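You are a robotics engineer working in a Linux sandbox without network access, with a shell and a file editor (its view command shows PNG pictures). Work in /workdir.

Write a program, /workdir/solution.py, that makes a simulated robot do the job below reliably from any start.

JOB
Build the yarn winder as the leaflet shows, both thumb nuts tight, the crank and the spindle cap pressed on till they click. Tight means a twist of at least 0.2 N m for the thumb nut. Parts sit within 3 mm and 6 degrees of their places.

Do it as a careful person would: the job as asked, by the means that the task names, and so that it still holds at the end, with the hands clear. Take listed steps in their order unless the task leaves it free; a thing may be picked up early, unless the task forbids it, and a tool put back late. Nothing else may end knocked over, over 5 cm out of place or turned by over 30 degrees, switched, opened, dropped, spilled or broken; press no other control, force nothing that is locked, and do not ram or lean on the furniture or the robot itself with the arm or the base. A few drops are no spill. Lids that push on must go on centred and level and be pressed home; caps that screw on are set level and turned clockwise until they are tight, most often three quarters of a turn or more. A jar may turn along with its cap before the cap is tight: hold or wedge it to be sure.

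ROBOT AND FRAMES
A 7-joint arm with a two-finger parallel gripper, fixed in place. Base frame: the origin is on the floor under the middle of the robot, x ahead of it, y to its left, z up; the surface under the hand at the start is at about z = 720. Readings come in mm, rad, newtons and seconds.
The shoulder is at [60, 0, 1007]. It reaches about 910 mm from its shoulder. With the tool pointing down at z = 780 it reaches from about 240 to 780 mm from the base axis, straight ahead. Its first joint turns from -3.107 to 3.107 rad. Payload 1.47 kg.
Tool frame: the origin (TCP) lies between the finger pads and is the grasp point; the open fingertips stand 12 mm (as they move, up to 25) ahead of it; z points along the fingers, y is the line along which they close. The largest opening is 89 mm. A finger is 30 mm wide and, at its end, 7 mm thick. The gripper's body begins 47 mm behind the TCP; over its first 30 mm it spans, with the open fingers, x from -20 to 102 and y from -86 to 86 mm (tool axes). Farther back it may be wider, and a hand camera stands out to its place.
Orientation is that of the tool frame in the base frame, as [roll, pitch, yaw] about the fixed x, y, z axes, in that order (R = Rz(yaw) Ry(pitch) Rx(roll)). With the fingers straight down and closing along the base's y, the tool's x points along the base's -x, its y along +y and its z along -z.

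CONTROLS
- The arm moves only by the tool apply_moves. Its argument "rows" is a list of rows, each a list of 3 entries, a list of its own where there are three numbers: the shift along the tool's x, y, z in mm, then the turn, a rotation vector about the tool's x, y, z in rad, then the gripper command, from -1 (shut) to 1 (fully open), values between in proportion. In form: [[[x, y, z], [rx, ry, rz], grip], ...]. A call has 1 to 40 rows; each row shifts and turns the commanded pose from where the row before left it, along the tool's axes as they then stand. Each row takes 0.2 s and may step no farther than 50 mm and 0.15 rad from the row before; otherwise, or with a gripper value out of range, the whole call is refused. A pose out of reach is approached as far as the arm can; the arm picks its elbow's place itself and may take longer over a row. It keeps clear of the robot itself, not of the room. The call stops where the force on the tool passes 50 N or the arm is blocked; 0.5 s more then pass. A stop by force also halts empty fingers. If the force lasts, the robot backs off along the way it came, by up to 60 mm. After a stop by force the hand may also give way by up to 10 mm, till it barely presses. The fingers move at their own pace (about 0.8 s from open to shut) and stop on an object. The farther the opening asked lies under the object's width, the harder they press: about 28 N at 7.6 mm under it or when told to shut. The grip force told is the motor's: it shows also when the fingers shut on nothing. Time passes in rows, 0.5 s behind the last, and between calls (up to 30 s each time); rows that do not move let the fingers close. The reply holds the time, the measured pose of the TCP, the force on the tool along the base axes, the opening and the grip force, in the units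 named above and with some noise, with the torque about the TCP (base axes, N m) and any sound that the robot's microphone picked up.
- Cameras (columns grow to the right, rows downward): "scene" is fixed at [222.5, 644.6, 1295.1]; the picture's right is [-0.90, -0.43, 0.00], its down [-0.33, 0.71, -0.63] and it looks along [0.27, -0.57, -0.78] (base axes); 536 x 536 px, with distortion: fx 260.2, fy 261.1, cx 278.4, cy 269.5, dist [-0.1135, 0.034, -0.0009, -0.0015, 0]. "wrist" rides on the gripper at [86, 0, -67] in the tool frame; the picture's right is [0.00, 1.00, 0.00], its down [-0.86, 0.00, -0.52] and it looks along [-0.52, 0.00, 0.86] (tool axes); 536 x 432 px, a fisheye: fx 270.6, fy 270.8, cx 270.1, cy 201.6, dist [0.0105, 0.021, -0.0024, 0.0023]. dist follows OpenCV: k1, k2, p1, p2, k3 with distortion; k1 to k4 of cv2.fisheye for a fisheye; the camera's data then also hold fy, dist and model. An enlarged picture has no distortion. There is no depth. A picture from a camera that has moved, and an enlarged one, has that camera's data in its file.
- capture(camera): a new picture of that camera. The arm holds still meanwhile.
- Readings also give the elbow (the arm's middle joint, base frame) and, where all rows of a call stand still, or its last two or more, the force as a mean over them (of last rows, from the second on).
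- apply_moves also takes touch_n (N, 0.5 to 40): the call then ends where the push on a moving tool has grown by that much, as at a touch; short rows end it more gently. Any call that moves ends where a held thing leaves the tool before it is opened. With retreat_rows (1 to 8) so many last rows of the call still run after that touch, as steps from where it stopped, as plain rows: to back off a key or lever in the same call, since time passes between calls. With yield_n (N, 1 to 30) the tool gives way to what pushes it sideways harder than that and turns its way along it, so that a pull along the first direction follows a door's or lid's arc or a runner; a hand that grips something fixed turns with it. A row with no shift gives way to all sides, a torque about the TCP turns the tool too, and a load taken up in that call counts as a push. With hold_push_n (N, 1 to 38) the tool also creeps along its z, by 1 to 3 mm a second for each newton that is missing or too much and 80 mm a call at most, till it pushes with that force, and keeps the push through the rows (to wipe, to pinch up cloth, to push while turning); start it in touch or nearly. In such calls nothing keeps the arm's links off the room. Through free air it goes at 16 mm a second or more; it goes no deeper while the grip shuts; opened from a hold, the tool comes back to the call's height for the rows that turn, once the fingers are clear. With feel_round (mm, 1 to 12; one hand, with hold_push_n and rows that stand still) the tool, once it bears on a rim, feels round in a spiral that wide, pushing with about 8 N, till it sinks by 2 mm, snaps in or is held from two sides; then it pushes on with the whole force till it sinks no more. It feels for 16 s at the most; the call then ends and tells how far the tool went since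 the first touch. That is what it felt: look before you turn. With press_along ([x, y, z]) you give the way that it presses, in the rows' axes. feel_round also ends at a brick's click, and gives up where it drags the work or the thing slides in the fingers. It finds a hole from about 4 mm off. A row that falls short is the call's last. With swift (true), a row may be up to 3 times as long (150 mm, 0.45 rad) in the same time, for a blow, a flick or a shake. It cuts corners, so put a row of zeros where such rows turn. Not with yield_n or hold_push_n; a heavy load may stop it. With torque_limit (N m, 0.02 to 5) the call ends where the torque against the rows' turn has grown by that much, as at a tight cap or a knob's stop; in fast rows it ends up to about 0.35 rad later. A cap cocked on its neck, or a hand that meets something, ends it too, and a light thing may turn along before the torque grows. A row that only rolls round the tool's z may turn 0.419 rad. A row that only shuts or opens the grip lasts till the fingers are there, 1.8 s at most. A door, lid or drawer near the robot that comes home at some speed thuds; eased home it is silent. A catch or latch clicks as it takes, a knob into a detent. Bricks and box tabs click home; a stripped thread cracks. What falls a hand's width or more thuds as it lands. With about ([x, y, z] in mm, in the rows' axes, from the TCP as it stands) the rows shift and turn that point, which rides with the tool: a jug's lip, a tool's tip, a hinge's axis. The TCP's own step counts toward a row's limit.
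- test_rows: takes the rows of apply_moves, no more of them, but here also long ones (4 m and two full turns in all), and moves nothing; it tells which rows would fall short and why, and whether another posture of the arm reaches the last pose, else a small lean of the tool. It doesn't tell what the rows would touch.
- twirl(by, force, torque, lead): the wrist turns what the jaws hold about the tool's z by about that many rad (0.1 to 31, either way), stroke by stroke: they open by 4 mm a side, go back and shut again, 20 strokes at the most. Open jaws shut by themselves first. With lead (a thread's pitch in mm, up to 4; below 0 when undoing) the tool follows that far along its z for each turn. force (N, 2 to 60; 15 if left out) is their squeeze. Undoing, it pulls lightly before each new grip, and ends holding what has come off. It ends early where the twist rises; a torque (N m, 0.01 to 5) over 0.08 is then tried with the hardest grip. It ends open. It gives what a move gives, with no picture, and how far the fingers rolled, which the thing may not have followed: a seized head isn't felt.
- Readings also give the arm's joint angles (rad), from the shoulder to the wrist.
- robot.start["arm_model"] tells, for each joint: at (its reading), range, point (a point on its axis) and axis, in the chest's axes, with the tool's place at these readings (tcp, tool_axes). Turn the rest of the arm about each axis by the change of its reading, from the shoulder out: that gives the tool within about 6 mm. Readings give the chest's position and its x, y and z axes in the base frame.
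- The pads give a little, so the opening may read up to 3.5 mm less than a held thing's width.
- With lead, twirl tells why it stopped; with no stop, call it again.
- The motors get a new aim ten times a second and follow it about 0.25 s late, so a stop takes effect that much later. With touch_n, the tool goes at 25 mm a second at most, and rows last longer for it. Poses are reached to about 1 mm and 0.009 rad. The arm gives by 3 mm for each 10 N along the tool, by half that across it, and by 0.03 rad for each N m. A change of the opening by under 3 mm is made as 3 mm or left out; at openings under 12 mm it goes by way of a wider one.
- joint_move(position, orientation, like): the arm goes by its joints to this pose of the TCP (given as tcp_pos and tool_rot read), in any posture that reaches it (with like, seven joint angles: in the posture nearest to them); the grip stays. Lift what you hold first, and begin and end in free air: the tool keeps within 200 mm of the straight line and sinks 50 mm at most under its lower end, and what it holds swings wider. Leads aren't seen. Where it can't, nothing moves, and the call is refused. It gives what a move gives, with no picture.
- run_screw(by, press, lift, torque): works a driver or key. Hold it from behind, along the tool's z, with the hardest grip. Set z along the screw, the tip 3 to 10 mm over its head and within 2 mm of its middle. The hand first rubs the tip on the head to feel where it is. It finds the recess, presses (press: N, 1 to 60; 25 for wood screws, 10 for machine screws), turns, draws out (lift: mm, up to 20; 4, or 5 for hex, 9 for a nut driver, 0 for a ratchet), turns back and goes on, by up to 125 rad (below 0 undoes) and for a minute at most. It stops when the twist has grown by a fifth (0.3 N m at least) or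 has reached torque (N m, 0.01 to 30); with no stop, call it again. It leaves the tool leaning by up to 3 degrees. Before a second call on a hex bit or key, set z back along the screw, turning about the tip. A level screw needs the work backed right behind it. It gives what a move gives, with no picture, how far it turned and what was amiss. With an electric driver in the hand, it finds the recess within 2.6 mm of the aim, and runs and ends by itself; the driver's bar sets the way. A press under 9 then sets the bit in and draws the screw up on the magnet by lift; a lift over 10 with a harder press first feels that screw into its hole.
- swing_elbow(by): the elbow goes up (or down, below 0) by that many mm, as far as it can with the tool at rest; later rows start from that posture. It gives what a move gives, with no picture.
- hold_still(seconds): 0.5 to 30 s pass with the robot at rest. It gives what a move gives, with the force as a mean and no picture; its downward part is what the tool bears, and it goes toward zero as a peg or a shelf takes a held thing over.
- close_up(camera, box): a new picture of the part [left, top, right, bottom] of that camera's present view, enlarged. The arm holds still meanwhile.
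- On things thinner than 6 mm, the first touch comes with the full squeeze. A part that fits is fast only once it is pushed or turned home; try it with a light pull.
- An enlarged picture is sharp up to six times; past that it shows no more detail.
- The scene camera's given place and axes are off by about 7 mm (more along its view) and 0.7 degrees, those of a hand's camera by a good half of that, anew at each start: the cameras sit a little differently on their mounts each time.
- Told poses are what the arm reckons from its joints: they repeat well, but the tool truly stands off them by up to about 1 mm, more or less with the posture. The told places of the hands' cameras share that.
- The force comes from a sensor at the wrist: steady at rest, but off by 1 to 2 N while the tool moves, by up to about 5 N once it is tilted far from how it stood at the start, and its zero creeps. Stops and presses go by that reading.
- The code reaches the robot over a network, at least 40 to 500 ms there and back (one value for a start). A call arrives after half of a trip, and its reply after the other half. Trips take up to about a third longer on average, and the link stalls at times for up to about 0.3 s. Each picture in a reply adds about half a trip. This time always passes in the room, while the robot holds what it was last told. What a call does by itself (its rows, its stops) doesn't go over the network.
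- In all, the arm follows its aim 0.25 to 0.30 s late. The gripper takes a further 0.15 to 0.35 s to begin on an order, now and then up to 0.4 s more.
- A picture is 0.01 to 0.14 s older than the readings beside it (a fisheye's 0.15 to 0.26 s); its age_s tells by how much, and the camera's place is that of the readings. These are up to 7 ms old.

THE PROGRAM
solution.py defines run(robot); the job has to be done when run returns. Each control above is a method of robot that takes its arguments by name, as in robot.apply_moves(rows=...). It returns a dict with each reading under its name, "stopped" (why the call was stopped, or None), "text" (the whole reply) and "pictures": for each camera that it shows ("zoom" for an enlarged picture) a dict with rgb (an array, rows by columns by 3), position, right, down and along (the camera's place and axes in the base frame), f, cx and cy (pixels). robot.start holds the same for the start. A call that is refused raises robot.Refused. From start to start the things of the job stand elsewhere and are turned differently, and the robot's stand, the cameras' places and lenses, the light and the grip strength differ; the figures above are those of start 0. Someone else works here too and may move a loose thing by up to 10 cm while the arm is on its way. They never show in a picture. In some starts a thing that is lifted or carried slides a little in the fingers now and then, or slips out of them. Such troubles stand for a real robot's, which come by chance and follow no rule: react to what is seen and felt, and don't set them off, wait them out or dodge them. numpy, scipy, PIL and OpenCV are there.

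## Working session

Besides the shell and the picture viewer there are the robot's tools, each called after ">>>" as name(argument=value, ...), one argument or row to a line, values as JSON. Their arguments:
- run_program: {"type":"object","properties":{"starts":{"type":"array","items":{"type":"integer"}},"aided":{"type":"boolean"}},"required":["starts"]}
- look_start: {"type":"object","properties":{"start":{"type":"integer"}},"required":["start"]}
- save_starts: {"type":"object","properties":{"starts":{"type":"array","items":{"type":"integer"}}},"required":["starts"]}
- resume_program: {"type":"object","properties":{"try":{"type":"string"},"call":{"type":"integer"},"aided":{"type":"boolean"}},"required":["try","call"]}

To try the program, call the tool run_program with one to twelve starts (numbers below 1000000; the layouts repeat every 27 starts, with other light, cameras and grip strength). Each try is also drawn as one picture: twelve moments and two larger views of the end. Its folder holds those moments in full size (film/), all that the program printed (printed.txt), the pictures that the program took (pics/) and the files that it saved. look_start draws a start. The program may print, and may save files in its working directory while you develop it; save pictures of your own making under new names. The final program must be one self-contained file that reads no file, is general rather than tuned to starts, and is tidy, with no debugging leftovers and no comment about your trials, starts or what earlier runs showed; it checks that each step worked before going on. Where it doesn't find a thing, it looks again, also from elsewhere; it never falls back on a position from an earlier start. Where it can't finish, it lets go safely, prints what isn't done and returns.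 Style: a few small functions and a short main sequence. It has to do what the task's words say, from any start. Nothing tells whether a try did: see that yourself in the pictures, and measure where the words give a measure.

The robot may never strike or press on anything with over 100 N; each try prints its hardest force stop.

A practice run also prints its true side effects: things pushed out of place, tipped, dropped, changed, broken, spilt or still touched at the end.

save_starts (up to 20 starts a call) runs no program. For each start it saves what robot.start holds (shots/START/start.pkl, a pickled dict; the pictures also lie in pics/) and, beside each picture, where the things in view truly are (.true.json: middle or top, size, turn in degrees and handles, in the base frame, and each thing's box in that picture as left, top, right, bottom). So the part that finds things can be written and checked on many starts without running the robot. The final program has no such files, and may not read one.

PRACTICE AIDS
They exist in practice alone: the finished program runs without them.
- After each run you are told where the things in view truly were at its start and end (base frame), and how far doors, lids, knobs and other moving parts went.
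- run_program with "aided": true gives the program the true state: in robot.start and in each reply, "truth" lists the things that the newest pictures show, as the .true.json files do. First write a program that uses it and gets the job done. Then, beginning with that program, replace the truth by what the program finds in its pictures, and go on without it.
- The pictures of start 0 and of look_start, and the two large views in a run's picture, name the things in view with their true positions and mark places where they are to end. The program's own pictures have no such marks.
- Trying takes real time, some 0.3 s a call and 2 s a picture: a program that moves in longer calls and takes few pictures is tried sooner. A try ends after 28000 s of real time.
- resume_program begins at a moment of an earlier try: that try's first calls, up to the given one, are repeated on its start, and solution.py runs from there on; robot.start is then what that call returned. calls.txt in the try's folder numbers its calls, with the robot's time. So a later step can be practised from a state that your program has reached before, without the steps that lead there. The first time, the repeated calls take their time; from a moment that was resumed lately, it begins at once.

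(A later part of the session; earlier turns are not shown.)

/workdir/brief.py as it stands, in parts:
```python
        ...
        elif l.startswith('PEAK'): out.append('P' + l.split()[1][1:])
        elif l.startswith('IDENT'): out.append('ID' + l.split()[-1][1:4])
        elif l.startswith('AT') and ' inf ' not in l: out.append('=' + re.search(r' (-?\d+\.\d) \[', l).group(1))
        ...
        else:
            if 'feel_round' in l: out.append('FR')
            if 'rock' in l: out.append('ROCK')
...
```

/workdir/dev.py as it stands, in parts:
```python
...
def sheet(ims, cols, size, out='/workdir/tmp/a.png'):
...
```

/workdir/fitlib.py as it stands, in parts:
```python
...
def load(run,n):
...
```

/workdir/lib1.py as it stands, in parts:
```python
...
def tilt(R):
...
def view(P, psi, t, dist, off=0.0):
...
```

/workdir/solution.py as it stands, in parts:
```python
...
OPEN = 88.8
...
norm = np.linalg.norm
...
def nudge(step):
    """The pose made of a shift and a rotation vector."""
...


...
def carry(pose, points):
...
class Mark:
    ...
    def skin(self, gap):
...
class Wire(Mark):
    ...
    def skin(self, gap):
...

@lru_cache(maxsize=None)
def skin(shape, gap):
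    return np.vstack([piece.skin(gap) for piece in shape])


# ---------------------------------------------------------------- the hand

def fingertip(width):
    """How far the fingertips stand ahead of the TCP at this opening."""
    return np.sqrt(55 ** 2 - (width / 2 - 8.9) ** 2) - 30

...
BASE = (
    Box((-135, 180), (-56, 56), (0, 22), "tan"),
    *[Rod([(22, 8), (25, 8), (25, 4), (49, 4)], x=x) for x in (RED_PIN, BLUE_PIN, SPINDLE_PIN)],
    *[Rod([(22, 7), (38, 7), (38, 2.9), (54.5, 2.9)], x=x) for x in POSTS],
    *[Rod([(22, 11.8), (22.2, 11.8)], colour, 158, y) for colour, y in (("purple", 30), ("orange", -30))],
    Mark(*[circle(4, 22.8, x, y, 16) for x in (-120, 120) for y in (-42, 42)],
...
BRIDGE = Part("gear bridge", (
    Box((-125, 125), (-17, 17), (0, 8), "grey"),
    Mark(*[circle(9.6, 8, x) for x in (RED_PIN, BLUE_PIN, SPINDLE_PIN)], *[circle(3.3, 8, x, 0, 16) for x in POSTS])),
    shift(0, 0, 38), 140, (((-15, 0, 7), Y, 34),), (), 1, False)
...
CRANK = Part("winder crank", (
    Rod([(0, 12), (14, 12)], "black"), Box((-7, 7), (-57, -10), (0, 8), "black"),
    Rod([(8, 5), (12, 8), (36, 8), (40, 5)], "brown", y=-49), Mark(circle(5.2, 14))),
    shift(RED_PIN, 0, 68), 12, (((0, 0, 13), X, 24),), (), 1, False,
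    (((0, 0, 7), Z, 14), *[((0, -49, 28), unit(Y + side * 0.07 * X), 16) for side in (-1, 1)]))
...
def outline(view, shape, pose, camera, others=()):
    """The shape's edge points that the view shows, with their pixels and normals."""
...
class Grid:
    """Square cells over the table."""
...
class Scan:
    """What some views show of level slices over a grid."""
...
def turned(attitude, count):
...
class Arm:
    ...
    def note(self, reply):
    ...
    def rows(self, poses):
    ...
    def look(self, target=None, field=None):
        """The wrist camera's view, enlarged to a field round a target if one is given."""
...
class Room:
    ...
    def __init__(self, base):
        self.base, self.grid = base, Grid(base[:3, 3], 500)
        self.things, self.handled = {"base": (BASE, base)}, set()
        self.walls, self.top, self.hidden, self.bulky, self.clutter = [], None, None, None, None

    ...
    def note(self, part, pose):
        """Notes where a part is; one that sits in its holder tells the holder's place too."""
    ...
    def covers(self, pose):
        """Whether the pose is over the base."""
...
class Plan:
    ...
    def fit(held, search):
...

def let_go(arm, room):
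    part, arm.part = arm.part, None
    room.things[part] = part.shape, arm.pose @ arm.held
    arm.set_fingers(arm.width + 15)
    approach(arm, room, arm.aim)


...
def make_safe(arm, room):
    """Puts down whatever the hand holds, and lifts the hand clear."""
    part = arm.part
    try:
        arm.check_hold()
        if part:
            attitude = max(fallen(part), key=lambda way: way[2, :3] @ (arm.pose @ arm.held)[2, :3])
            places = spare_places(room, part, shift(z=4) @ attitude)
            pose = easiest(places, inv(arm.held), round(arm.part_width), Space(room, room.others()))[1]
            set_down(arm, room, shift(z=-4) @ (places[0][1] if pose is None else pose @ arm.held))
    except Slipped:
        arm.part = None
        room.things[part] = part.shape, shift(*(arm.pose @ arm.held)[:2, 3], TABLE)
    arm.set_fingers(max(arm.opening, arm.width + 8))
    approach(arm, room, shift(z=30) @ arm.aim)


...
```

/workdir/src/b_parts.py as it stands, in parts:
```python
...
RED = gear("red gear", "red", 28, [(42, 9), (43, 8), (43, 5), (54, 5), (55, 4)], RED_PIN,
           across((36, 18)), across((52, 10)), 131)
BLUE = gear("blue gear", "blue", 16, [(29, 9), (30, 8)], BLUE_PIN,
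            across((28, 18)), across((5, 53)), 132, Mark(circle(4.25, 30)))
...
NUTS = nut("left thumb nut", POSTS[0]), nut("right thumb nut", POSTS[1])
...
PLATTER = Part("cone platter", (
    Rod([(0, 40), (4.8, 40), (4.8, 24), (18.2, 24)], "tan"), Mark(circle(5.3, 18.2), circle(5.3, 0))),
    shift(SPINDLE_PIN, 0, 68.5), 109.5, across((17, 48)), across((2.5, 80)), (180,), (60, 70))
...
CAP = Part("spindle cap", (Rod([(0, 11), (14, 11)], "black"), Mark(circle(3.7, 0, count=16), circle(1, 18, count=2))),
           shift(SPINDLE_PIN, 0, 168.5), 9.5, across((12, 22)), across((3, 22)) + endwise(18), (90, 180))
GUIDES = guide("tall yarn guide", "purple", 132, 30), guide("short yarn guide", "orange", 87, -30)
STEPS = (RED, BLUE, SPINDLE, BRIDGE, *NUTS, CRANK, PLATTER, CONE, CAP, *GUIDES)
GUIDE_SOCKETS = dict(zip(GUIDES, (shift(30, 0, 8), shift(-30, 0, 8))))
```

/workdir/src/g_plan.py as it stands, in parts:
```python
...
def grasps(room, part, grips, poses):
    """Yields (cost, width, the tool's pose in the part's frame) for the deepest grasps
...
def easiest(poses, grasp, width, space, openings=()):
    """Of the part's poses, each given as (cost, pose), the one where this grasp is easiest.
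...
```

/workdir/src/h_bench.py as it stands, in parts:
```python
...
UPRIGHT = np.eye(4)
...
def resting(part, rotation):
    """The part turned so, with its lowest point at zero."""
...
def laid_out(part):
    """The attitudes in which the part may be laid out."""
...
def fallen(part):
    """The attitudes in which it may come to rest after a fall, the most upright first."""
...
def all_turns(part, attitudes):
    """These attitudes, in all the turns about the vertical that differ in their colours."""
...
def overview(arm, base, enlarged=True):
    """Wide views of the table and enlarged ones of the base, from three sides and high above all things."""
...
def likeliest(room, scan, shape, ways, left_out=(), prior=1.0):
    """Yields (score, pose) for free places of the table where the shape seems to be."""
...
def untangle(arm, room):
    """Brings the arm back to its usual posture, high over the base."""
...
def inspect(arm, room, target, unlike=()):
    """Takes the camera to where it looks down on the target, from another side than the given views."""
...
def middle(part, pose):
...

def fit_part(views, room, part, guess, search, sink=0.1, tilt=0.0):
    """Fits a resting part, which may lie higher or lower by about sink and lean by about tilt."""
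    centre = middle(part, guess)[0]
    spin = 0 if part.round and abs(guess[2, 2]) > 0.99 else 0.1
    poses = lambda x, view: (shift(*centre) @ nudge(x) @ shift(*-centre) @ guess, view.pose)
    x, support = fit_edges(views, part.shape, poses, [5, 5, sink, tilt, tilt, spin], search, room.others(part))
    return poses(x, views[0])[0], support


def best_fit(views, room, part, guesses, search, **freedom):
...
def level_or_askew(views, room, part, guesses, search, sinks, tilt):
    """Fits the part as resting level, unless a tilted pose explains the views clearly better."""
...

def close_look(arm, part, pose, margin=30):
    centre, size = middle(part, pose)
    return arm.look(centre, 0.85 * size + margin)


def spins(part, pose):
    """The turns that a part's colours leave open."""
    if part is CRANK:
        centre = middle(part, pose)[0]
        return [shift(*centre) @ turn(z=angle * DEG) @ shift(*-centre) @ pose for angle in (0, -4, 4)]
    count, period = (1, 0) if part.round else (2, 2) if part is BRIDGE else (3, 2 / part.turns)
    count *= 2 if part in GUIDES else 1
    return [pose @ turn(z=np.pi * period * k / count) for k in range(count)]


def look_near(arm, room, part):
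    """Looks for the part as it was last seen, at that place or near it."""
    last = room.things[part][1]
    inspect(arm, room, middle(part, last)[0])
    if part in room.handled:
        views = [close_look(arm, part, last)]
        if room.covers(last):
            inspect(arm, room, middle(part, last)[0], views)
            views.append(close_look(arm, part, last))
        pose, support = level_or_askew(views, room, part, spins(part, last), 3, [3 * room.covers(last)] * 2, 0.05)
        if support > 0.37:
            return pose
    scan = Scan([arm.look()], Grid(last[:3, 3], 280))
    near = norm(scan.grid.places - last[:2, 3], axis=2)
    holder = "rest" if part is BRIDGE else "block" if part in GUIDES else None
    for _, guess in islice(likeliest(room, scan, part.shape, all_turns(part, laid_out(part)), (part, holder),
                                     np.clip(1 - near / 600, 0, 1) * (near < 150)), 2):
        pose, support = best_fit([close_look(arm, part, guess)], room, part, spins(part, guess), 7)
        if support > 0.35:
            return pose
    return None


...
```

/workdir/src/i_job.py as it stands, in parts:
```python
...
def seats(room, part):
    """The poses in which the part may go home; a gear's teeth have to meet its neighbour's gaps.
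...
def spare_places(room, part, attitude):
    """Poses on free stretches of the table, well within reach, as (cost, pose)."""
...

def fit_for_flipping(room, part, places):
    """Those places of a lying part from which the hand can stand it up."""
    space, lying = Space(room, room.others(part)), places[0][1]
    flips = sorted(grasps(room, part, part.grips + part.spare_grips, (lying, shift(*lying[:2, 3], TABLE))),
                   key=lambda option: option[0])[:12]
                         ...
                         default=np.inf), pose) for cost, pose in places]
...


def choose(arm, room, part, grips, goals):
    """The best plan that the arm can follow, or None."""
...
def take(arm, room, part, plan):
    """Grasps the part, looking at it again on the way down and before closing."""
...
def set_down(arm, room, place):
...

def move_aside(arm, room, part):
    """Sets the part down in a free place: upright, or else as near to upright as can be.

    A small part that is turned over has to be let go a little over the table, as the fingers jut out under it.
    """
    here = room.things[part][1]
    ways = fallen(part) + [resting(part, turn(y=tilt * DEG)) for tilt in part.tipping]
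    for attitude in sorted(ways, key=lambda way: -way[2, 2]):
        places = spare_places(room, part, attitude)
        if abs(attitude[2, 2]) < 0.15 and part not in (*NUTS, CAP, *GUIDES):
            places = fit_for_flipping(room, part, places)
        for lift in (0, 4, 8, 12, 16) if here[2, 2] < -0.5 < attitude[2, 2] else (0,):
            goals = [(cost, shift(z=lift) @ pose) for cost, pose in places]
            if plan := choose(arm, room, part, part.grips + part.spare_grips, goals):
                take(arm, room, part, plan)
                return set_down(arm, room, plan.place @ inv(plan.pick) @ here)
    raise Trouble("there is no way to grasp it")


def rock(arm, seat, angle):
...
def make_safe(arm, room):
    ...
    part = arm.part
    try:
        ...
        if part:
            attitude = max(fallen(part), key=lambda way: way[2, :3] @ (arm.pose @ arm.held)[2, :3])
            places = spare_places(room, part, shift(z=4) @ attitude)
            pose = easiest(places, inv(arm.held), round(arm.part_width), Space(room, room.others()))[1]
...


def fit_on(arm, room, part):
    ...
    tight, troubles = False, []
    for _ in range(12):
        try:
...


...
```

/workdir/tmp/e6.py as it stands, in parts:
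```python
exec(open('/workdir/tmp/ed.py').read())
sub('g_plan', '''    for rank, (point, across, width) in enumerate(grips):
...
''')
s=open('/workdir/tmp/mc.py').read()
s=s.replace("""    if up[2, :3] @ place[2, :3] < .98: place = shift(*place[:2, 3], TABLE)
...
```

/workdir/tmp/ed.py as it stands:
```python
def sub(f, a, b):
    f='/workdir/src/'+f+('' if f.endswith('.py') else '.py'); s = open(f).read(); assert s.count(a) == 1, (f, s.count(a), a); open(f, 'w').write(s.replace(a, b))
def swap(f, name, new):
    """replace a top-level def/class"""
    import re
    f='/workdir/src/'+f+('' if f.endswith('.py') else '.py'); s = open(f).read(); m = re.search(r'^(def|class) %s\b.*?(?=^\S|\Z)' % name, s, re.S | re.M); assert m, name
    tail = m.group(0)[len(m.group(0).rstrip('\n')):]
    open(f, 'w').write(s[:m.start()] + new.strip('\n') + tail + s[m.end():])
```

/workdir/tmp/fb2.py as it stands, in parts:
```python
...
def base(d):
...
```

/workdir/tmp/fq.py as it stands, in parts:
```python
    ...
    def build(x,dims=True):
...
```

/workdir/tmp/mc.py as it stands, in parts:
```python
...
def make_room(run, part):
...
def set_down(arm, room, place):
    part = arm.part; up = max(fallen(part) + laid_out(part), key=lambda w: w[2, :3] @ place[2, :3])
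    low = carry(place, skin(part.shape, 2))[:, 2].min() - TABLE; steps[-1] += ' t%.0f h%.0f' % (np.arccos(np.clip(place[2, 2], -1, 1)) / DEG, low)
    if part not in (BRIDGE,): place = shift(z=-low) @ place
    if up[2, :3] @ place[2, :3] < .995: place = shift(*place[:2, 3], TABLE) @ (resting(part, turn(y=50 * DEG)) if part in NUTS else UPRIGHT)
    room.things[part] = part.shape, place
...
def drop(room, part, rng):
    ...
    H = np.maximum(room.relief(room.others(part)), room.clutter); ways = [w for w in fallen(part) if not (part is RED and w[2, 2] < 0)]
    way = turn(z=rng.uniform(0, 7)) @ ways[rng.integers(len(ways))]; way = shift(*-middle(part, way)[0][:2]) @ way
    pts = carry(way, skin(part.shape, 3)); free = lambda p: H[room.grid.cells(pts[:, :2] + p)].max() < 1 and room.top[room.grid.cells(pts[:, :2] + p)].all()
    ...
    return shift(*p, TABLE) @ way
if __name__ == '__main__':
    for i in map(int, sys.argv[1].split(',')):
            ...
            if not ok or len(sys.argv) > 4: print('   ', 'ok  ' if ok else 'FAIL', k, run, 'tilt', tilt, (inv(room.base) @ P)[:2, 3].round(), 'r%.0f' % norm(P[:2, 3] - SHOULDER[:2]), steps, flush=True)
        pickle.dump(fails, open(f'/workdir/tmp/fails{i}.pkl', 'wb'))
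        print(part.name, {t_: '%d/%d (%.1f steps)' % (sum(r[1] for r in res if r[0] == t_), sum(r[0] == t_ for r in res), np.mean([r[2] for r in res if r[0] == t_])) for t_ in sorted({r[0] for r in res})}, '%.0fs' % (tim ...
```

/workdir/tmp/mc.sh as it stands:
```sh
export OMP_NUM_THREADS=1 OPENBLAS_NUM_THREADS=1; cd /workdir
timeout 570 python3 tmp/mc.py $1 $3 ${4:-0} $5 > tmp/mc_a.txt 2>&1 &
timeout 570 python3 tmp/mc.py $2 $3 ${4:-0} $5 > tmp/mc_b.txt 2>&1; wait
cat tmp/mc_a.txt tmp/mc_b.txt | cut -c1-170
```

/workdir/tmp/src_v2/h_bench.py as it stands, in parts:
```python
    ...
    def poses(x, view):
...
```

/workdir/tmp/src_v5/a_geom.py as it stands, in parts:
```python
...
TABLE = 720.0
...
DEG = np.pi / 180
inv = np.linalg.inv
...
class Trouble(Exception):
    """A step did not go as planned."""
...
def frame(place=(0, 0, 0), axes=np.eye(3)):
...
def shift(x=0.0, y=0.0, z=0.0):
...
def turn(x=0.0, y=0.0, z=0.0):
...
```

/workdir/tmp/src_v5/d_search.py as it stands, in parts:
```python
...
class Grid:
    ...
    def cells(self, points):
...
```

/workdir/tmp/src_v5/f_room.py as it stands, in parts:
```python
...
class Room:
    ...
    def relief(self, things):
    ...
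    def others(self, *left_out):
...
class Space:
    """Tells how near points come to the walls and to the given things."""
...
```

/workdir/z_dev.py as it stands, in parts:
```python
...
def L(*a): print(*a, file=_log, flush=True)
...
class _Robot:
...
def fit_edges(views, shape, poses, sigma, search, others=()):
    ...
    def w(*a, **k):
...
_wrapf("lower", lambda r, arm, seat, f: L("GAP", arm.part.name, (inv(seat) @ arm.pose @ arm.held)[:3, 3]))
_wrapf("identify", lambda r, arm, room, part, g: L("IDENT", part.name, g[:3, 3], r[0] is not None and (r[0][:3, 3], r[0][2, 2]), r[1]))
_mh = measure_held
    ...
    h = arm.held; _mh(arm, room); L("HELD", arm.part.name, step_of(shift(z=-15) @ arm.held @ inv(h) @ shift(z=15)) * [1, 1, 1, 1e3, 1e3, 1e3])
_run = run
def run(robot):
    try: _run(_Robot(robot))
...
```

```bash
cd /workdir && python3 - <<'E'
s=open('/workdir/tmp/mc.py').read()
s=s.replace("key=lambda w: w[2, :3] @ place[2, :3])", "key=lambda w: -abs(w[2, 2] - place[2, 2]))").replace("if up[2, :3] @ place[2, :3] < .995:", "if abs(up[2, 2] - place[2, 2]) > .09:")
open('/workdir/tmp/mc.py','w').write(s)
E
bash tmp/mc.sh 2,3,4 6,8,9 40 1 | sed -E "s/', '/ |/g" | cut -c1-140
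cat > tmp/mcv.py <<'E'
exec(open('/workdir/tmp/mc.py').read().split("if __name__")[0])
ims = []
for i in map(int, sys.argv[1].split(',')):
    for run, P, n in pickle.load(open(f'/workdir/tmp/fails{i}.pkl', 'rb')):
        if n: continue
        part = STEPS[i]; room = make_room(run, part); room.things[part] = part.shape, P
        H = np.maximum(room.relief(room.others()), room.clutter)
        im = cv2.applyColorMap(np.clip(np.sqrt(H)*15, 0, 255).astype(np.uint8), cv2.COLORMAP_TURBO); im[~room.top] //= 3
        for nn, o in room.walls: im[room.grid.places @ nn[:2] < o] = 200
        im[room.relief([(part.shape, P)]) > 0] = 255
        a, b = room.grid.cells(middle(part, P)[0]); im = cv2.copyMakeBorder(im, 80, 80, 80, 80, 0)[a:a+160, b:b+160][::-1, ::-1]
        im = cv2.resize(im, None, fx=2, fy=2, interpolation=cv2.INTER_NEAREST); cv2.putText(im, '%s %s t%.0f' % (part.name[-9:], run[-2:], np.arccos(np.clip(P[2,2],-1,1))/DEG), (2, 14), 0, .5, (255,255,255)); ims.append(im)
sheet(ims[:20], 5, 300)
E
python3 tmp/mcv.py 2,3,4,6,8,9
```

```text
    FAIL 21 023_start9 tilt 97 [291.  66.] r758 []
spindle gear {0: '21/21 (1.0 steps)', 97: '18/19 (1.4 steps)'} 113s
    FAIL 2 024_start11 tilt 0 [ 42. -90.] r486 []
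    FAIL 3 024_start15 tilt 0 [-155.  -96.] r484 [' w34 l0/0 c7 t0 h0 | w34 l0/0 c7 t0 h0 | w34 l0/0 c7 t0 h0 | w34 l0/0 c7 t0 h0 | w34 l0/0
    FAIL 4 024_start14 tilt 0 [-107.  -93.] r483 [' w34 l0/0 c19 t0 h0 | w34 l0/0 c7 t0 h0 | w34 l0/0 c7 t0 h0 | w34 l0/0 c7 t0 h0 | w34 l0/
    FAIL 7 023_start4 tilt 0 [ 261. -147.] r538 [' w34 l0/0 c17 t0 h0 | w34 l0/0 c7 t0 h0 | w34 l0/0 c7 t0 h0 | w34 l0/0 c7 t0 h0 | w34 l0/0
    FAIL 8 024_start16 tilt 0 [-181. -145.] r443 [' w34 l0/0 c9 t0 h0 | w34 l0/0 c7 t0 h0 | w34 l0/0 c7 t0 h0 | w34 l0/0 c7 t0 h0 | w34 l0/0
    FAIL 20 024_start14 tilt 0 [-174.   -5.] r567 [' w34 l0/0 c13 t0 h0 | w34 l0/0 c7 t0 h0 | w34 l0/0 c7 t0 h0 | w34 l0/0 c7 t0 h0 | w34 l0
    FAIL 25 024_start10 tilt 0 [-178. -134.] r501 [' w34 l0/0 c7 t0 h0 | w34 l0/0 c7 t0 h0 | w34 l0/0 c7 t0 h0 | w34 l0/0 c7 t0 h0 | w34 l0/
    FAIL 34 024_start13 tilt 0 [-234.  -39.] r537 [' w34 l0/0 c7 t0 h0 | w34 l0/0 c7 t0 h0 | w34 l0/0 c7 t0 h0 | w34 l0/0 c7 t0 h0 | w34 l0/
    FAIL 37 024_start11 tilt 0 [-175. -134.] r468 [' w34 l0/0 c7 t0 h0 | w34 l0/0 c7 t0 h0 | w34 l0/0 c7 t0 h0 | w34 l0/0 c7 t0 h0 | w34 l0/
    FAIL 38 023_start4 tilt 0 [-224. -145.] r455 [' w34 l0/0 c7 t0 h0 | w34 l0/0 c7 t0 h0 | w34 l0/0 c7 t0 h0 | w34 l0/0 c7 t0 h0 | w34 l0/0
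    FAIL 39 022_start1 tilt 0 [-202.  -66.] r587 [' w34 l0/0 c7 t0 h0 | w34 l0/0 c7 t0 h0 | w34 l0/0 c7 t0 h0 | w34 l0/0 c7 t0 h0 | w34 l0/0
gear bridge {0: '29/40 (2.1 steps)'} 141s
    FAIL 4 024_start12 tilt 90 [21. 64.] r688 []
    FAIL 24 024_start12 tilt 50 [  7. 151.] r775 []
left thumb nut {0: '10/10 (1.0 steps)', 50: '8/9 (0.9 steps)', 90: '7/8 (1.4 steps)', 180: '13/13 (2.3 steps)'} 306s
    FAIL 7 024_start17 tilt 92 [-33. 137.] r763 [' w14 l24/24 c29 t92 h-1 | w16 l-42/50 c24 t0 h0 | w24 l0/0 c3 t0 h0 | w24 l0/0 c3 t0 h0 | 
    FAIL 23 024_start17 tilt 92 [ 10. 150.] r774 [' w14 l24/24 c30 t92 h-1 | w16 l-42/50 c24 t0 h-0 | w24 l-0/0 c3 t0 h0 | w24 l0/0 c3 t0 h0
winder crank {0: '11/11 (1.1 steps)', 92: '27/29 (3.0 steps)'} 133s
    FAIL 5 022_start2 tilt 97 [315. 229.] r849 []
    FAIL 13 024_start12 tilt 97 [256. 168.] r837 []
    FAIL 20 023_start8 tilt 97 [167.  83.] r681 []
winding cone {0: '20/20 (1.0 steps)', 97: '17/20 (1.2 steps)'} 104s
    FAIL 13 023_start5 tilt 180 [ 108. -118.] r405 [' w22 l70/-20 c23 t90 h4 | w22 l-0/-0 c4 t90 h-0 | w22 l-0/-0 c4 t90 h-0 | w22 l-0/-0 c4
    FAIL 20 024_start11 tilt 90 [152. -82.] r519 [' w22 l-0/-0 c5 t90 h0 | w22 l-0/-0 c4 t90 h0 | w22 l-0/-0 c4 t90 h0 | w22 l-0/-0 c4 t90 h
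    FAIL 23 024_start13 tilt 90 [374.  90.] r855 []
    FAIL 34 023_start4 tilt 180 [-106. -169.] r405 [' w22 l70/-20 c23 t90 h4 | w22 l-0/-0 c4 t90 h0 | w22 l-0/-0 c4 t90 h0 | w22 l-0/-0 c4 t
spindle cap {0: '12/12 (1.0 steps)', 90: '13/15 (1.5 steps)', 180: '11/13 (2.5 steps)'} 134s
```

View /workdir/tmp/a.png

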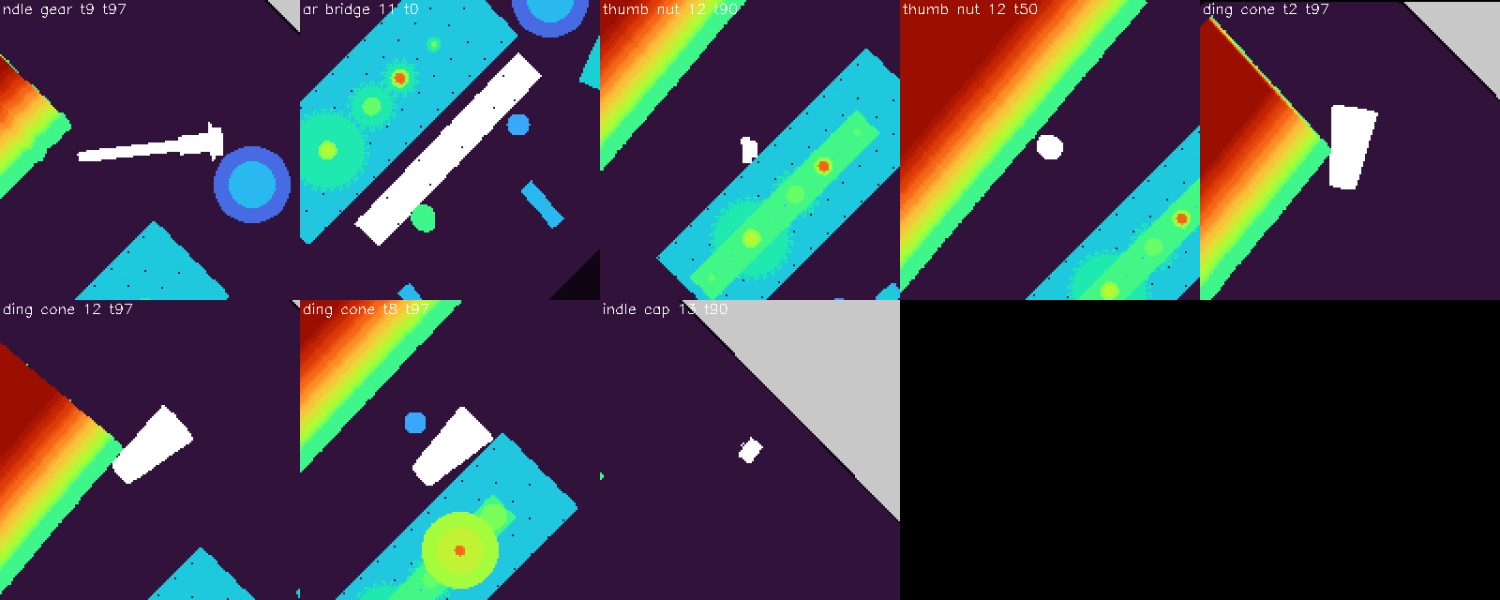

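```bash
cd /workdir && cat > tmp/e7.py <<'E'
exec(open('/workdir/tmp/ed.py').read())
swap('i_job', 'fit_for_flipping', '''
def fit_for_next(room, part, places):
    """Those places from which the hand can take the part on: to its seat if it stands there, else upright."""
    space, there = Space(room, room.others(part)), places[0][1]
    if there[2, 2] > 0.99:
        options = [(cost + easiest(seats(room, part), grasp, width, space)[0], width, grasp)
                   for cost, width, grasp in grasps(room, part, part.grips, (there, room.base @ part.seat))]
    else:
        options = list(grasps(room, part, part.grips + part.spare_grips, (there, shift(*there[:2, 3], TABLE))))
    options = sorted(options, key=lambda option: option[0])[:12]
    rated = [(cost + min([more + easiest([(0, pose)], grasp, width, space)[0] for more, width, grasp in options],
                         default=np.inf), pose) for cost, pose in places]
    return [place for place in rated if place[0] < np.inf]
''')
swap('i_job', 'move_aside', '''
def move_aside(arm, room, part):
    """Sets the part down in a free place: upright, or else as near to upright as can be.

    A squat part that is turned over may be let go a little over the table, as the fingers jut out under it.
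    """
    here, squat = room.things[part][1], 180 in part.tilts or bool(part.tipping)
    ways = fallen(part) + [resting(part, turn(y=tilt * DEG)) for tilt in part.tipping]
    for attitude in sorted(ways, key=lambda way: -way[2, 2]):
        places = spare_places(room, part, attitude)
        if places and not squat and part not in GUIDES:
            places = fit_for_next(room, part, places)
        for lift in (0, 4, 8, 12, 16) if squat and attitude[2, 2] > here[2, 2] + 0.3 else (0,):
            goals = [(cost, shift(z=lift) @ pose) for cost, pose in places]
            if plan := choose(arm, room, part, part.grips + part.spare_grips, goals):
                take(arm, room, part, plan)
                return set_down(arm, room, plan.place @ inv(plan.pick) @ here)
    raise Trouble("there is no way to grasp it")
''')
sub('i_job', '''            attitude = max(fallen(part), key=lambda way: way[2, :3] @ (arm.pose @ arm.held)[2, :3])
''', '''            attitude = resting(part, frame(axes=(arm.pose @ arm.held)[:3, :3]))
''')
E
python3 tmp/e7.py; bash tmp/mc.sh 3,2,8 6,9 40 1 | sed -E "s/', '/ |/g" | cut -c1-140
```

```text
    FAIL 2 024_start11 tilt 0 [ 42. -90.] r486 []
gear bridge {0: '39/40 (1.4 steps)'} 88s
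    FAIL 21 023_start9 tilt 97 [291.  66.] r758 []
spindle gear {0: '21/21 (1.0 steps)', 97: '18/19 (1.4 steps)'} 149s
    FAIL 5 022_start2 tilt 97 [315. 229.] r849 []
    FAIL 13 024_start12 tilt 97 [256. 168.] r837 []
    FAIL 20 023_start8 tilt 97 [167.  83.] r681 []
winding cone {0: '20/20 (1.0 steps)', 97: '17/20 (1.2 steps)'} 128s
winder crank {0: '11/11 (1.1 steps)', 92: '29/29 (2.9 steps)'} 212s
    FAIL 13 023_start5 tilt 180 [ 108. -118.] r405 [' w22 l70/-20 c23 t90 h4 | w22 l-0/-0 c4 t90 h-0 | w22 l-0/-0 c4 t90 h-0 | w22 l-0/-0 c4
    FAIL 20 024_start11 tilt 90 [152. -82.] r519 [' w22 l-0/-0 c5 t90 h0 | w22 l-0/-0 c4 t90 h0 | w22 l-0/-0 c4 t90 h0 | w22 l-0/-0 c4 t90 h
    FAIL 23 024_start13 tilt 90 [374.  90.] r855 []
    FAIL 34 023_start4 tilt 180 [-106. -169.] r405 [' w22 l70/-20 c23 t90 h4 | w22 l-0/-0 c4 t90 h0 | w22 l-0/-0 c4 t90 h0 | w22 l-0/-0 c4 t
spindle cap {0: '12/12 (1.0 steps)', 90: '13/15 (1.5 steps)', 180: '11/13 (2.5 steps)'} 178s
```

```bash
cd /workdir && cat > tmp/e8.py <<'E'
exec(open('/workdir/tmp/ed.py').read())
sub('i_job', '''        options = list(grasps(room, part, part.grips + part.spare_grips, (there, shift(*there[:2, 3], TABLE))))
''', '''        upright = shift(*there[:2, 3], TABLE + 12 * (part in SQUAT))
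        options = list(grasps(room, part, part.grips + part.spare_grips, (there, upright)))
''')
sub('i_job', '''    here, squat = room.things[part][1], 180 in part.tilts or bool(part.tipping)
''', '''    here = room.things[part][1]
''')
sub('i_job', '''        if places and not squat and part not in GUIDES:
''', '''        if places and (abs(attitude[2, 2]) < 0.15 or attitude[2, 2] > 0.99 and part.turns == 1):
''')
sub('i_job', "if squat and attitude[2, 2]", "if part in SQUAT and attitude[2, 2]")
sub('b_parts', "GUIDE_SOCKETS =", "SQUAT = (RED, BLUE, *NUTS, PLATTER, CAP)\nGUIDE_SOCKETS =")
E
python3 tmp/e8.py; bash tmp/mc.sh 4,10 9,11,7 30 1 | sed -E "s/', '/ |/g" | cut -c1-140
```

```text
    FAIL 4 024_start12 tilt 90 [21. 64.] r688 []
    FAIL 24 024_start12 tilt 50 [  7. 151.] r775 []
left thumb nut {0: '8/8 (1.0 steps)', 50: '6/7 (0.9 steps)', 90: '5/6 (1.2 steps)', 180: '9/9 (2.4 steps)'} 243s
tall yarn guide {90: '30/30 (1.4 steps)'} 115s
    FAIL 23 024_start13 tilt 90 [374.  90.] r855 []
spindle cap {0: '8/8 (1.0 steps)', 90: '10/11 (1.4 steps)', 180: '11/11 (2.1 steps)'} 126s
    FAIL 27 022_start2 tilt 90 [ 194. -198.] r406 []
short yarn guide {90: '29/30 (1.3 steps)'} 113s
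cone platter {0: '12/12 (1.0 steps)', 180: '18/18 (2.1 steps)'} 134s
```

```bash
cd /workdir && cat > tmp/e9.py <<'E'
exec(open('/workdir/tmp/ed.py').read())
swap('h_bench', 'fit_part', '''
def about(part, pose, step):
    """The pose shifted, and turned about the part's middle, along the base frame's axes."""
    centre = middle(part, pose)[0]
    return shift(*centre) @ nudge(step) @ shift(*-centre) @ pose


def fit_part(views, room, part, guess, search, sink=0.1, tilt=0.0):
    """Fits a resting part, which may lie higher or lower by about sink and lean by about tilt.

    A pose at which most of the part would be hidden gets less support.
    """
    spin, others = 0 if part.round and abs(guess[2, 2]) > 0.99 else 0.1, room.others(part)
    x, support = fit_edges(views, part.shape, lambda x, view: (about(part, guess, x), view.pose),
                           [5, 5, sink, tilt, tilt, spin], search, others)
    pose = about(part, guess, x)
    seen, whole = (sum(len(outline(view, part.shape, pose, view.pose, things)[0]) for view in views)
                   for things in (others, ()))
    return pose, support * min(1, seen / (0.45 * whole + 1))
''')
swap('h_bench', 'middle', '''
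@lru_cache(maxsize=None)
def extent(part):
    points = skin(part.shape, 4)
    return (points.min(0) + points.max(0)) / 2, norm(np.ptp(points, axis=0))


def middle(part, pose):
    return carry(pose, extent(part)[0])
''')
import re
for f in ('h_bench', 'i_job'):
    p = f'/workdir/src/{f}.py'; s = open(p).read()
    s = re.sub(r'(middle\(part, [^()]*\))\[0\]', r'\1', s)
    s = re.sub(r'middle\(part, [^()]*\)\[1\]', 'extent(part)[1]', s)
    open(p, 'w').write(s)
swap('h_bench', 'close_look', '''
def close_look(arm, part, pose, margin=30):
    return arm.look(middle(part, pose), 0.85 * extent(part)[1] + margin)
''')
sub('h_bench', '''        centre = middle(part, pose)
        return [shift(*centre) @ turn(z=angle * DEG) @ shift(*-centre) @ pose for angle in (0, -4, 4)]
''', '''        return [about(part, pose, (0, 0, 0, 0, 0, angle * DEG)) for angle in (0, -4, 4)]
''')
s = open('/workdir/src/h_bench.py').read()
s = s[:s.index('def look_near')] + '''def as_left(arm, room, part):
    """The part's pose, if it is where the hand left it; on the base it is looked at from two sides."""
    last = room.things[part][1]
    views = [close_look(arm, part, last)]
    if room.covers(last):
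        inspect(arm, room, middle(part, last), views)
        views.append(close_look(arm, part, last))
    pose, support = level_or_askew(views, room, part, spins(part, last), 3, [3 * room.covers(last)] * 2, 0.05)
    return pose if support > 0.37 else None


def surroundings(arm, place, radius):
    """A wide view's scan round a place, and weights that favour the cells near it."""
    scan = Scan([arm.look()], Grid(place, radius + 130))
    far = norm(scan.grid.places - place[:2], axis=2)
    return scan, np.clip(1 - far / 600, 0, 1) * (far < radius)


def as_laid_out(arm, room, part):
    """The pose of an untouched part, at or near the place where it was last seen."""
    scan, prior = surroundings(arm, room.things[part][1][:3, 3], 150)
    holder = "rest" if part is BRIDGE else "block" if part in GUIDES else None
    for _, guess in islice(likeliest(room, scan, part.shape, all_turns(part, laid_out(part)), (part, holder), prior), 2):
        pose, support = best_fit([close_look(arm, part, guess)], room, part, spins(part, guess), 7)
        if support > 0.35:
            return pose
    return None


def perches(room, scan, part, attitudes, prior):
    """Poses in which the part may lie in these attitudes, on the table or on the work, the likeliest first."""
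    cells, relief, found = room.grid.cells(scan.grid.places), room.relief(room.others(part, "rest")), []
    possible = room.top & (room.clutter < (1 if part in room.handled else 46))
    for level in (0, 22, 35, 46):
        spots = (possible & (abs(relief - level) < 3))[cells] * prior
        if spots.sum() > 10:
            found += islice(scan.best(part.shape, [shift(z=level) @ way for way in attitudes], spots), 3)
    return [pose for _, pose in sorted(found, key=lambda entry: -entry[0])]


def identify(arm, room, part, guess):
    """Looks at a place from two sides and tries all the ways in which the part may lie there."""
    centre, views, guesses = middle(part, guess), [], [guess]
    for _ in range(2):
        inspect(arm, room, centre, views)
        views.append(close_look(arm, part, guess, 80))
    scan = Scan(views, Grid(centre, 200))
    prior = norm(scan.grid.places - centre[:2], axis=2) < 30 + extent(part)[1] / 2
    for attitude in fallen(part) + laid_out(part)[:part is BRIDGE or part in GUIDES]:
        ways = all_turns(part, [attitude])
        for sector in np.array_split(ways, min(4, len(ways))):
            guesses += perches(room, scan, part, list(sector), prior)[:1]
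    guesses = [spun for guess in guesses for spun in spins(part, guess)]
    best = level_or_askew(views, room, part, guesses, 10, (0.1, 8), 0.25)
    if 0.25 < best[1] < 0.62:
        leaning = [about(part, best[0], (0, 0, 3, *0.5 * way[:3, 0])) for way in turned(UPRIGHT, 6)]
        best = max(best, best_fit(views, room, part, leaning, 6, sink=8, tilt=0.25), key=lambda fit: fit[1])
    return best


def best_identified(arm, room, part, guesses, least):
    """Identifies the guesses' places in turn, till the part is beyond doubt; a twin's place is left out."""
    tried, best = [pose[:2, 3] for other, (_, pose) in room.things.items() if other in NUTS and other is not part], (None, least)
    for guess in guesses:
        if best[1] < 0.5 and all(norm(middle(part, guess)[:2] - place) > 20 for place in tried):
            best = max(best, identify(arm, room, part, guess), key=lambda fit: fit[1])
            tried.append(middle(part, guess)[:2])
    return best[0]


def as_fallen(arm, room, part):
    """The part's pose, however it lies near the place where it left the hand."""
    scan, prior = surroundings(arm, room.things[part][1][:3, 3], 180)
    guesses = perches(room, scan, part, all_turns(part, fallen(part) + laid_out(part)), prior)
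    return best_identified(arm, room, part, guesses[:2], 0.5)


def anywhere(arm, room, part):
    """Searches the whole table for a part that has fallen or was not seen."""
    last = room.things.pop(part, (None, room.base))[1]
    last = last if part in room.handled else room.base
    untangle(arm, room)
    scan = Scan(overview(arm, room.base, False)[0], Grid(room.base[:3, 3], 480, 3))
    prior = np.clip(1 - norm(scan.grid.places - last[:2, 3], axis=2) / 1200, 0, 1)
    guesses = perches(room, scan, part, all_turns(part, fallen(part) + laid_out(part)), prior)[:6]
    return best_identified(arm, room, part, [last] * (part in room.handled and room.covers(last)) + guesses, 0.36)


def locate(arm, room, part):
    """Looks for the part where it is expected, and then farther afield."""
    searches = [anywhere]
    if part in room.things:
        inspect(arm, room, middle(part, room.things[part][1]))
        searches[:0] = [as_fallen] if part in room.dropped else [as_left, as_fallen] if part in room.handled else [as_laid_out]
    for search in searches:
        pose = search(arm, room, part)
        if pose is not None:
            room.dropped.discard(part)
            return room.note(part, pose)
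    raise Trouble("it is nowhere to be seen")
'''
open('/workdir/src/h_bench.py', 'w').write(s)
swap('h_bench', 'spins', '''
def spins(part, pose):
    """The turns that a part's colours leave open."""
    if part is CRANK:
        return [about(part, pose, (0, 0, 0, 0, 0, angle * DEG)) for angle in (0, -4, 4)]
    count, period = (1, 0) if part.round else (2, 2) if part is BRIDGE else (3, 2 / part.turns)
    count *= 2 if part in GUIDES else 1
    return [pose @ turn(z=np.pi * period * k / count) for k in range(count)]
''')
sub('f_room', '''        self.things, self.handled = {"base": (BASE, base)}, set()
''', '''        self.things, self.handled, self.dropped = {"base": (BASE, base)}, set(), set()
''')
sub('i_job', '''        arm.part = None
        room.things[part] = part.shape, shift(*(arm.pose @ arm.held)[:2, 3], TABLE)
''', '''        arm.part = None
        room.things[part] = part.shape, shift(*(arm.pose @ arm.held)[:2, 3], TABLE)
        room.dropped.add(part)
''')
sub('i_job', '''    let_go(arm, room)
    room.things[part] = part.shape, place
''', '''    let_go(arm, room)
    room.things[part] = part.shape, place
    if part in SQUAT:
        room.dropped.add(part)
''')
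s = open('/workdir/z_dev.py').read()
s = s.replace('''_run = run
''', '''DROPS = {}
_rng = None
_follow = Arm.follow
def _follow2(self, poses, **o):
    global _rng
    if _rng is None: _rng = np.random.default_rng(int(abs(self.robot.start["pictures"]["scene"]["rgb"].astype(int).sum())) + SEED)
    if self.part and DROPS.get(self.part.name.split()[-1] if "gear" not in self.part.name[-4:] else self.part.name.split()[0], 0) > 0 and len(poses) > 4 and _sys._getframe(1).f_code.co_name == "approach":
        key = self.part.name.split()[-1] if "gear" not in self.part.name[-4:] else self.part.name.split()[0]; DROPS[key] -= 1
        k = int(_rng.integers(1, len(poses) - 1)); rows = self.rows(poses[:k + 2])
        for r in rows[max(k - 2, 0):]: r[2] = float(min(1, 2 * (self.width + 8) / OPEN - 1))
        self.note(self.robot.apply_moves(rows=rows)); self.aim = poses[:k + 2][-1]; L("DROP", self.part.name)
        return _follow(self, [self.aim])
    return _follow(self, poses, **o)
Arm.follow = _follow2
SEED = 0
#DROPLINE
_run = run
''')
s = s.replace('''r[0] is not None and (r[0][:3, 3], r[0][2, 2]), r[1]))''', '''r[0][:3, 3], "tilt %.0f" % (np.arccos(np.clip(r[0][2, 2], -1, 1)) / DEG), "%.2f" % r[1]))''')
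open('/workdir/z_dev.py', 'w').write(s)
E
python3 tmp/e9.py; cat > build.sh <<'E'
#!/bin/bash
# build.sh [final | 'python line for the dev hooks']
cd /workdir
if [ "$1" = final ]; then cat src/[a-y]_*.py > solution.py; else cat src/[a-y]_*.py z_dev.py | sed "s|^#DROPLINE|$1|" > solution.py; fi
python3 -m py_compile solution.py && python3 -m pyflakes solution.py 2>/dev/null; wc -l solution.py
E
sed -i "s/            if 'feel_round' in l/            if l.startswith('DROP'): out.append('DROP')\n            if 'feel_round' in l/; s/out.append('ID' + l.split()\[-1\]\[1:4\])/out.append('ID%s@%s' % (l.split()[-1][1:4], l.split()[-2]))/" brief.py
sed -i 's/middle(part, way)\[0\]/middle(part, way)/' tmp/mc.py; sed -i 's/middle(part, P)\[0\]/middle(part, P)/' tmp/mcv.py
grep -n "middle(" src/*.py | cut -c1-150; ./build.sh 'DROPS = dict(red=1, blue=1, spindle=1, bridge=1, nut=2, crank=1, platter=1, cone=1, cap=1, guide=2)'
```

```text
src/h_bench.py:168:def middle(part, pose):
src/h_bench.py:174:    centre = middle(part, pose)
src/h_bench.py:205:    return arm.look(middle(part, pose), 0.85 * extent(part)[1] + margin)
src/h_bench.py:222:        inspect(arm, room, middle(part, last), views)
src/h_bench.py:259:    centre, views, guesses = middle(part, guess), [], [guess]
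src/h_bench.py:281:        if best[1] < 0.5 and all(norm(middle(part, guess)[:2] - place) > 20 for place in tried):
src/h_bench.py:283:            tried.append(middle(part, guess)[:2])
src/h_bench.py:309:        inspect(arm, room, middle(part, room.things[part][1]))
src/i_job.py:34:        ways = [shift(*spot - middle(part, way)[:2], TABLE) @ way for way in turned(attitude, 24)]
src/i_job.py:79:    if support < 0.25 or norm(middle(part, again) - middle(part, pose)) > within:
src/i_job.py:110:    ray = unit(middle(part, arm.pose @ arm.held) - view.pose[:3, 3])
1749 solution.py
```

```bash
cd /workdir && python3 - <<'E'
exec(open('/workdir/tmp/ed.py').read())
sub('i_job', 'for _ in range(12):', 'for _ in range(20):')
s = open('/workdir/z_dev.py').read()
s = s.replace('''SEED = 0
''', '''SEED = 0
_fit_on = fit_on
def fit_on(arm, room, part):
    try: _fit_on(arm, room, part)
    except Trouble as t:
        L("FAILED", part.name)
        if not DROPS or part in STEPS[:4]: raise
        print("FAILED", part.name)
''')
open('/workdir/z_dev.py', 'w').write(s)
E
sed -i "s/            if 'feel_round' in l/            if l.startswith('FAILED'): out.append('FAILED')\n            if 'feel_round' in l/" brief.py
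./build.sh 'DROPS = dict(red=1, blue=1, spindle=1, bridge=1, nut=2, crank=1, platter=1, cone=1, cap=1, guide=2)'
```

```text
1756 solution.py
```

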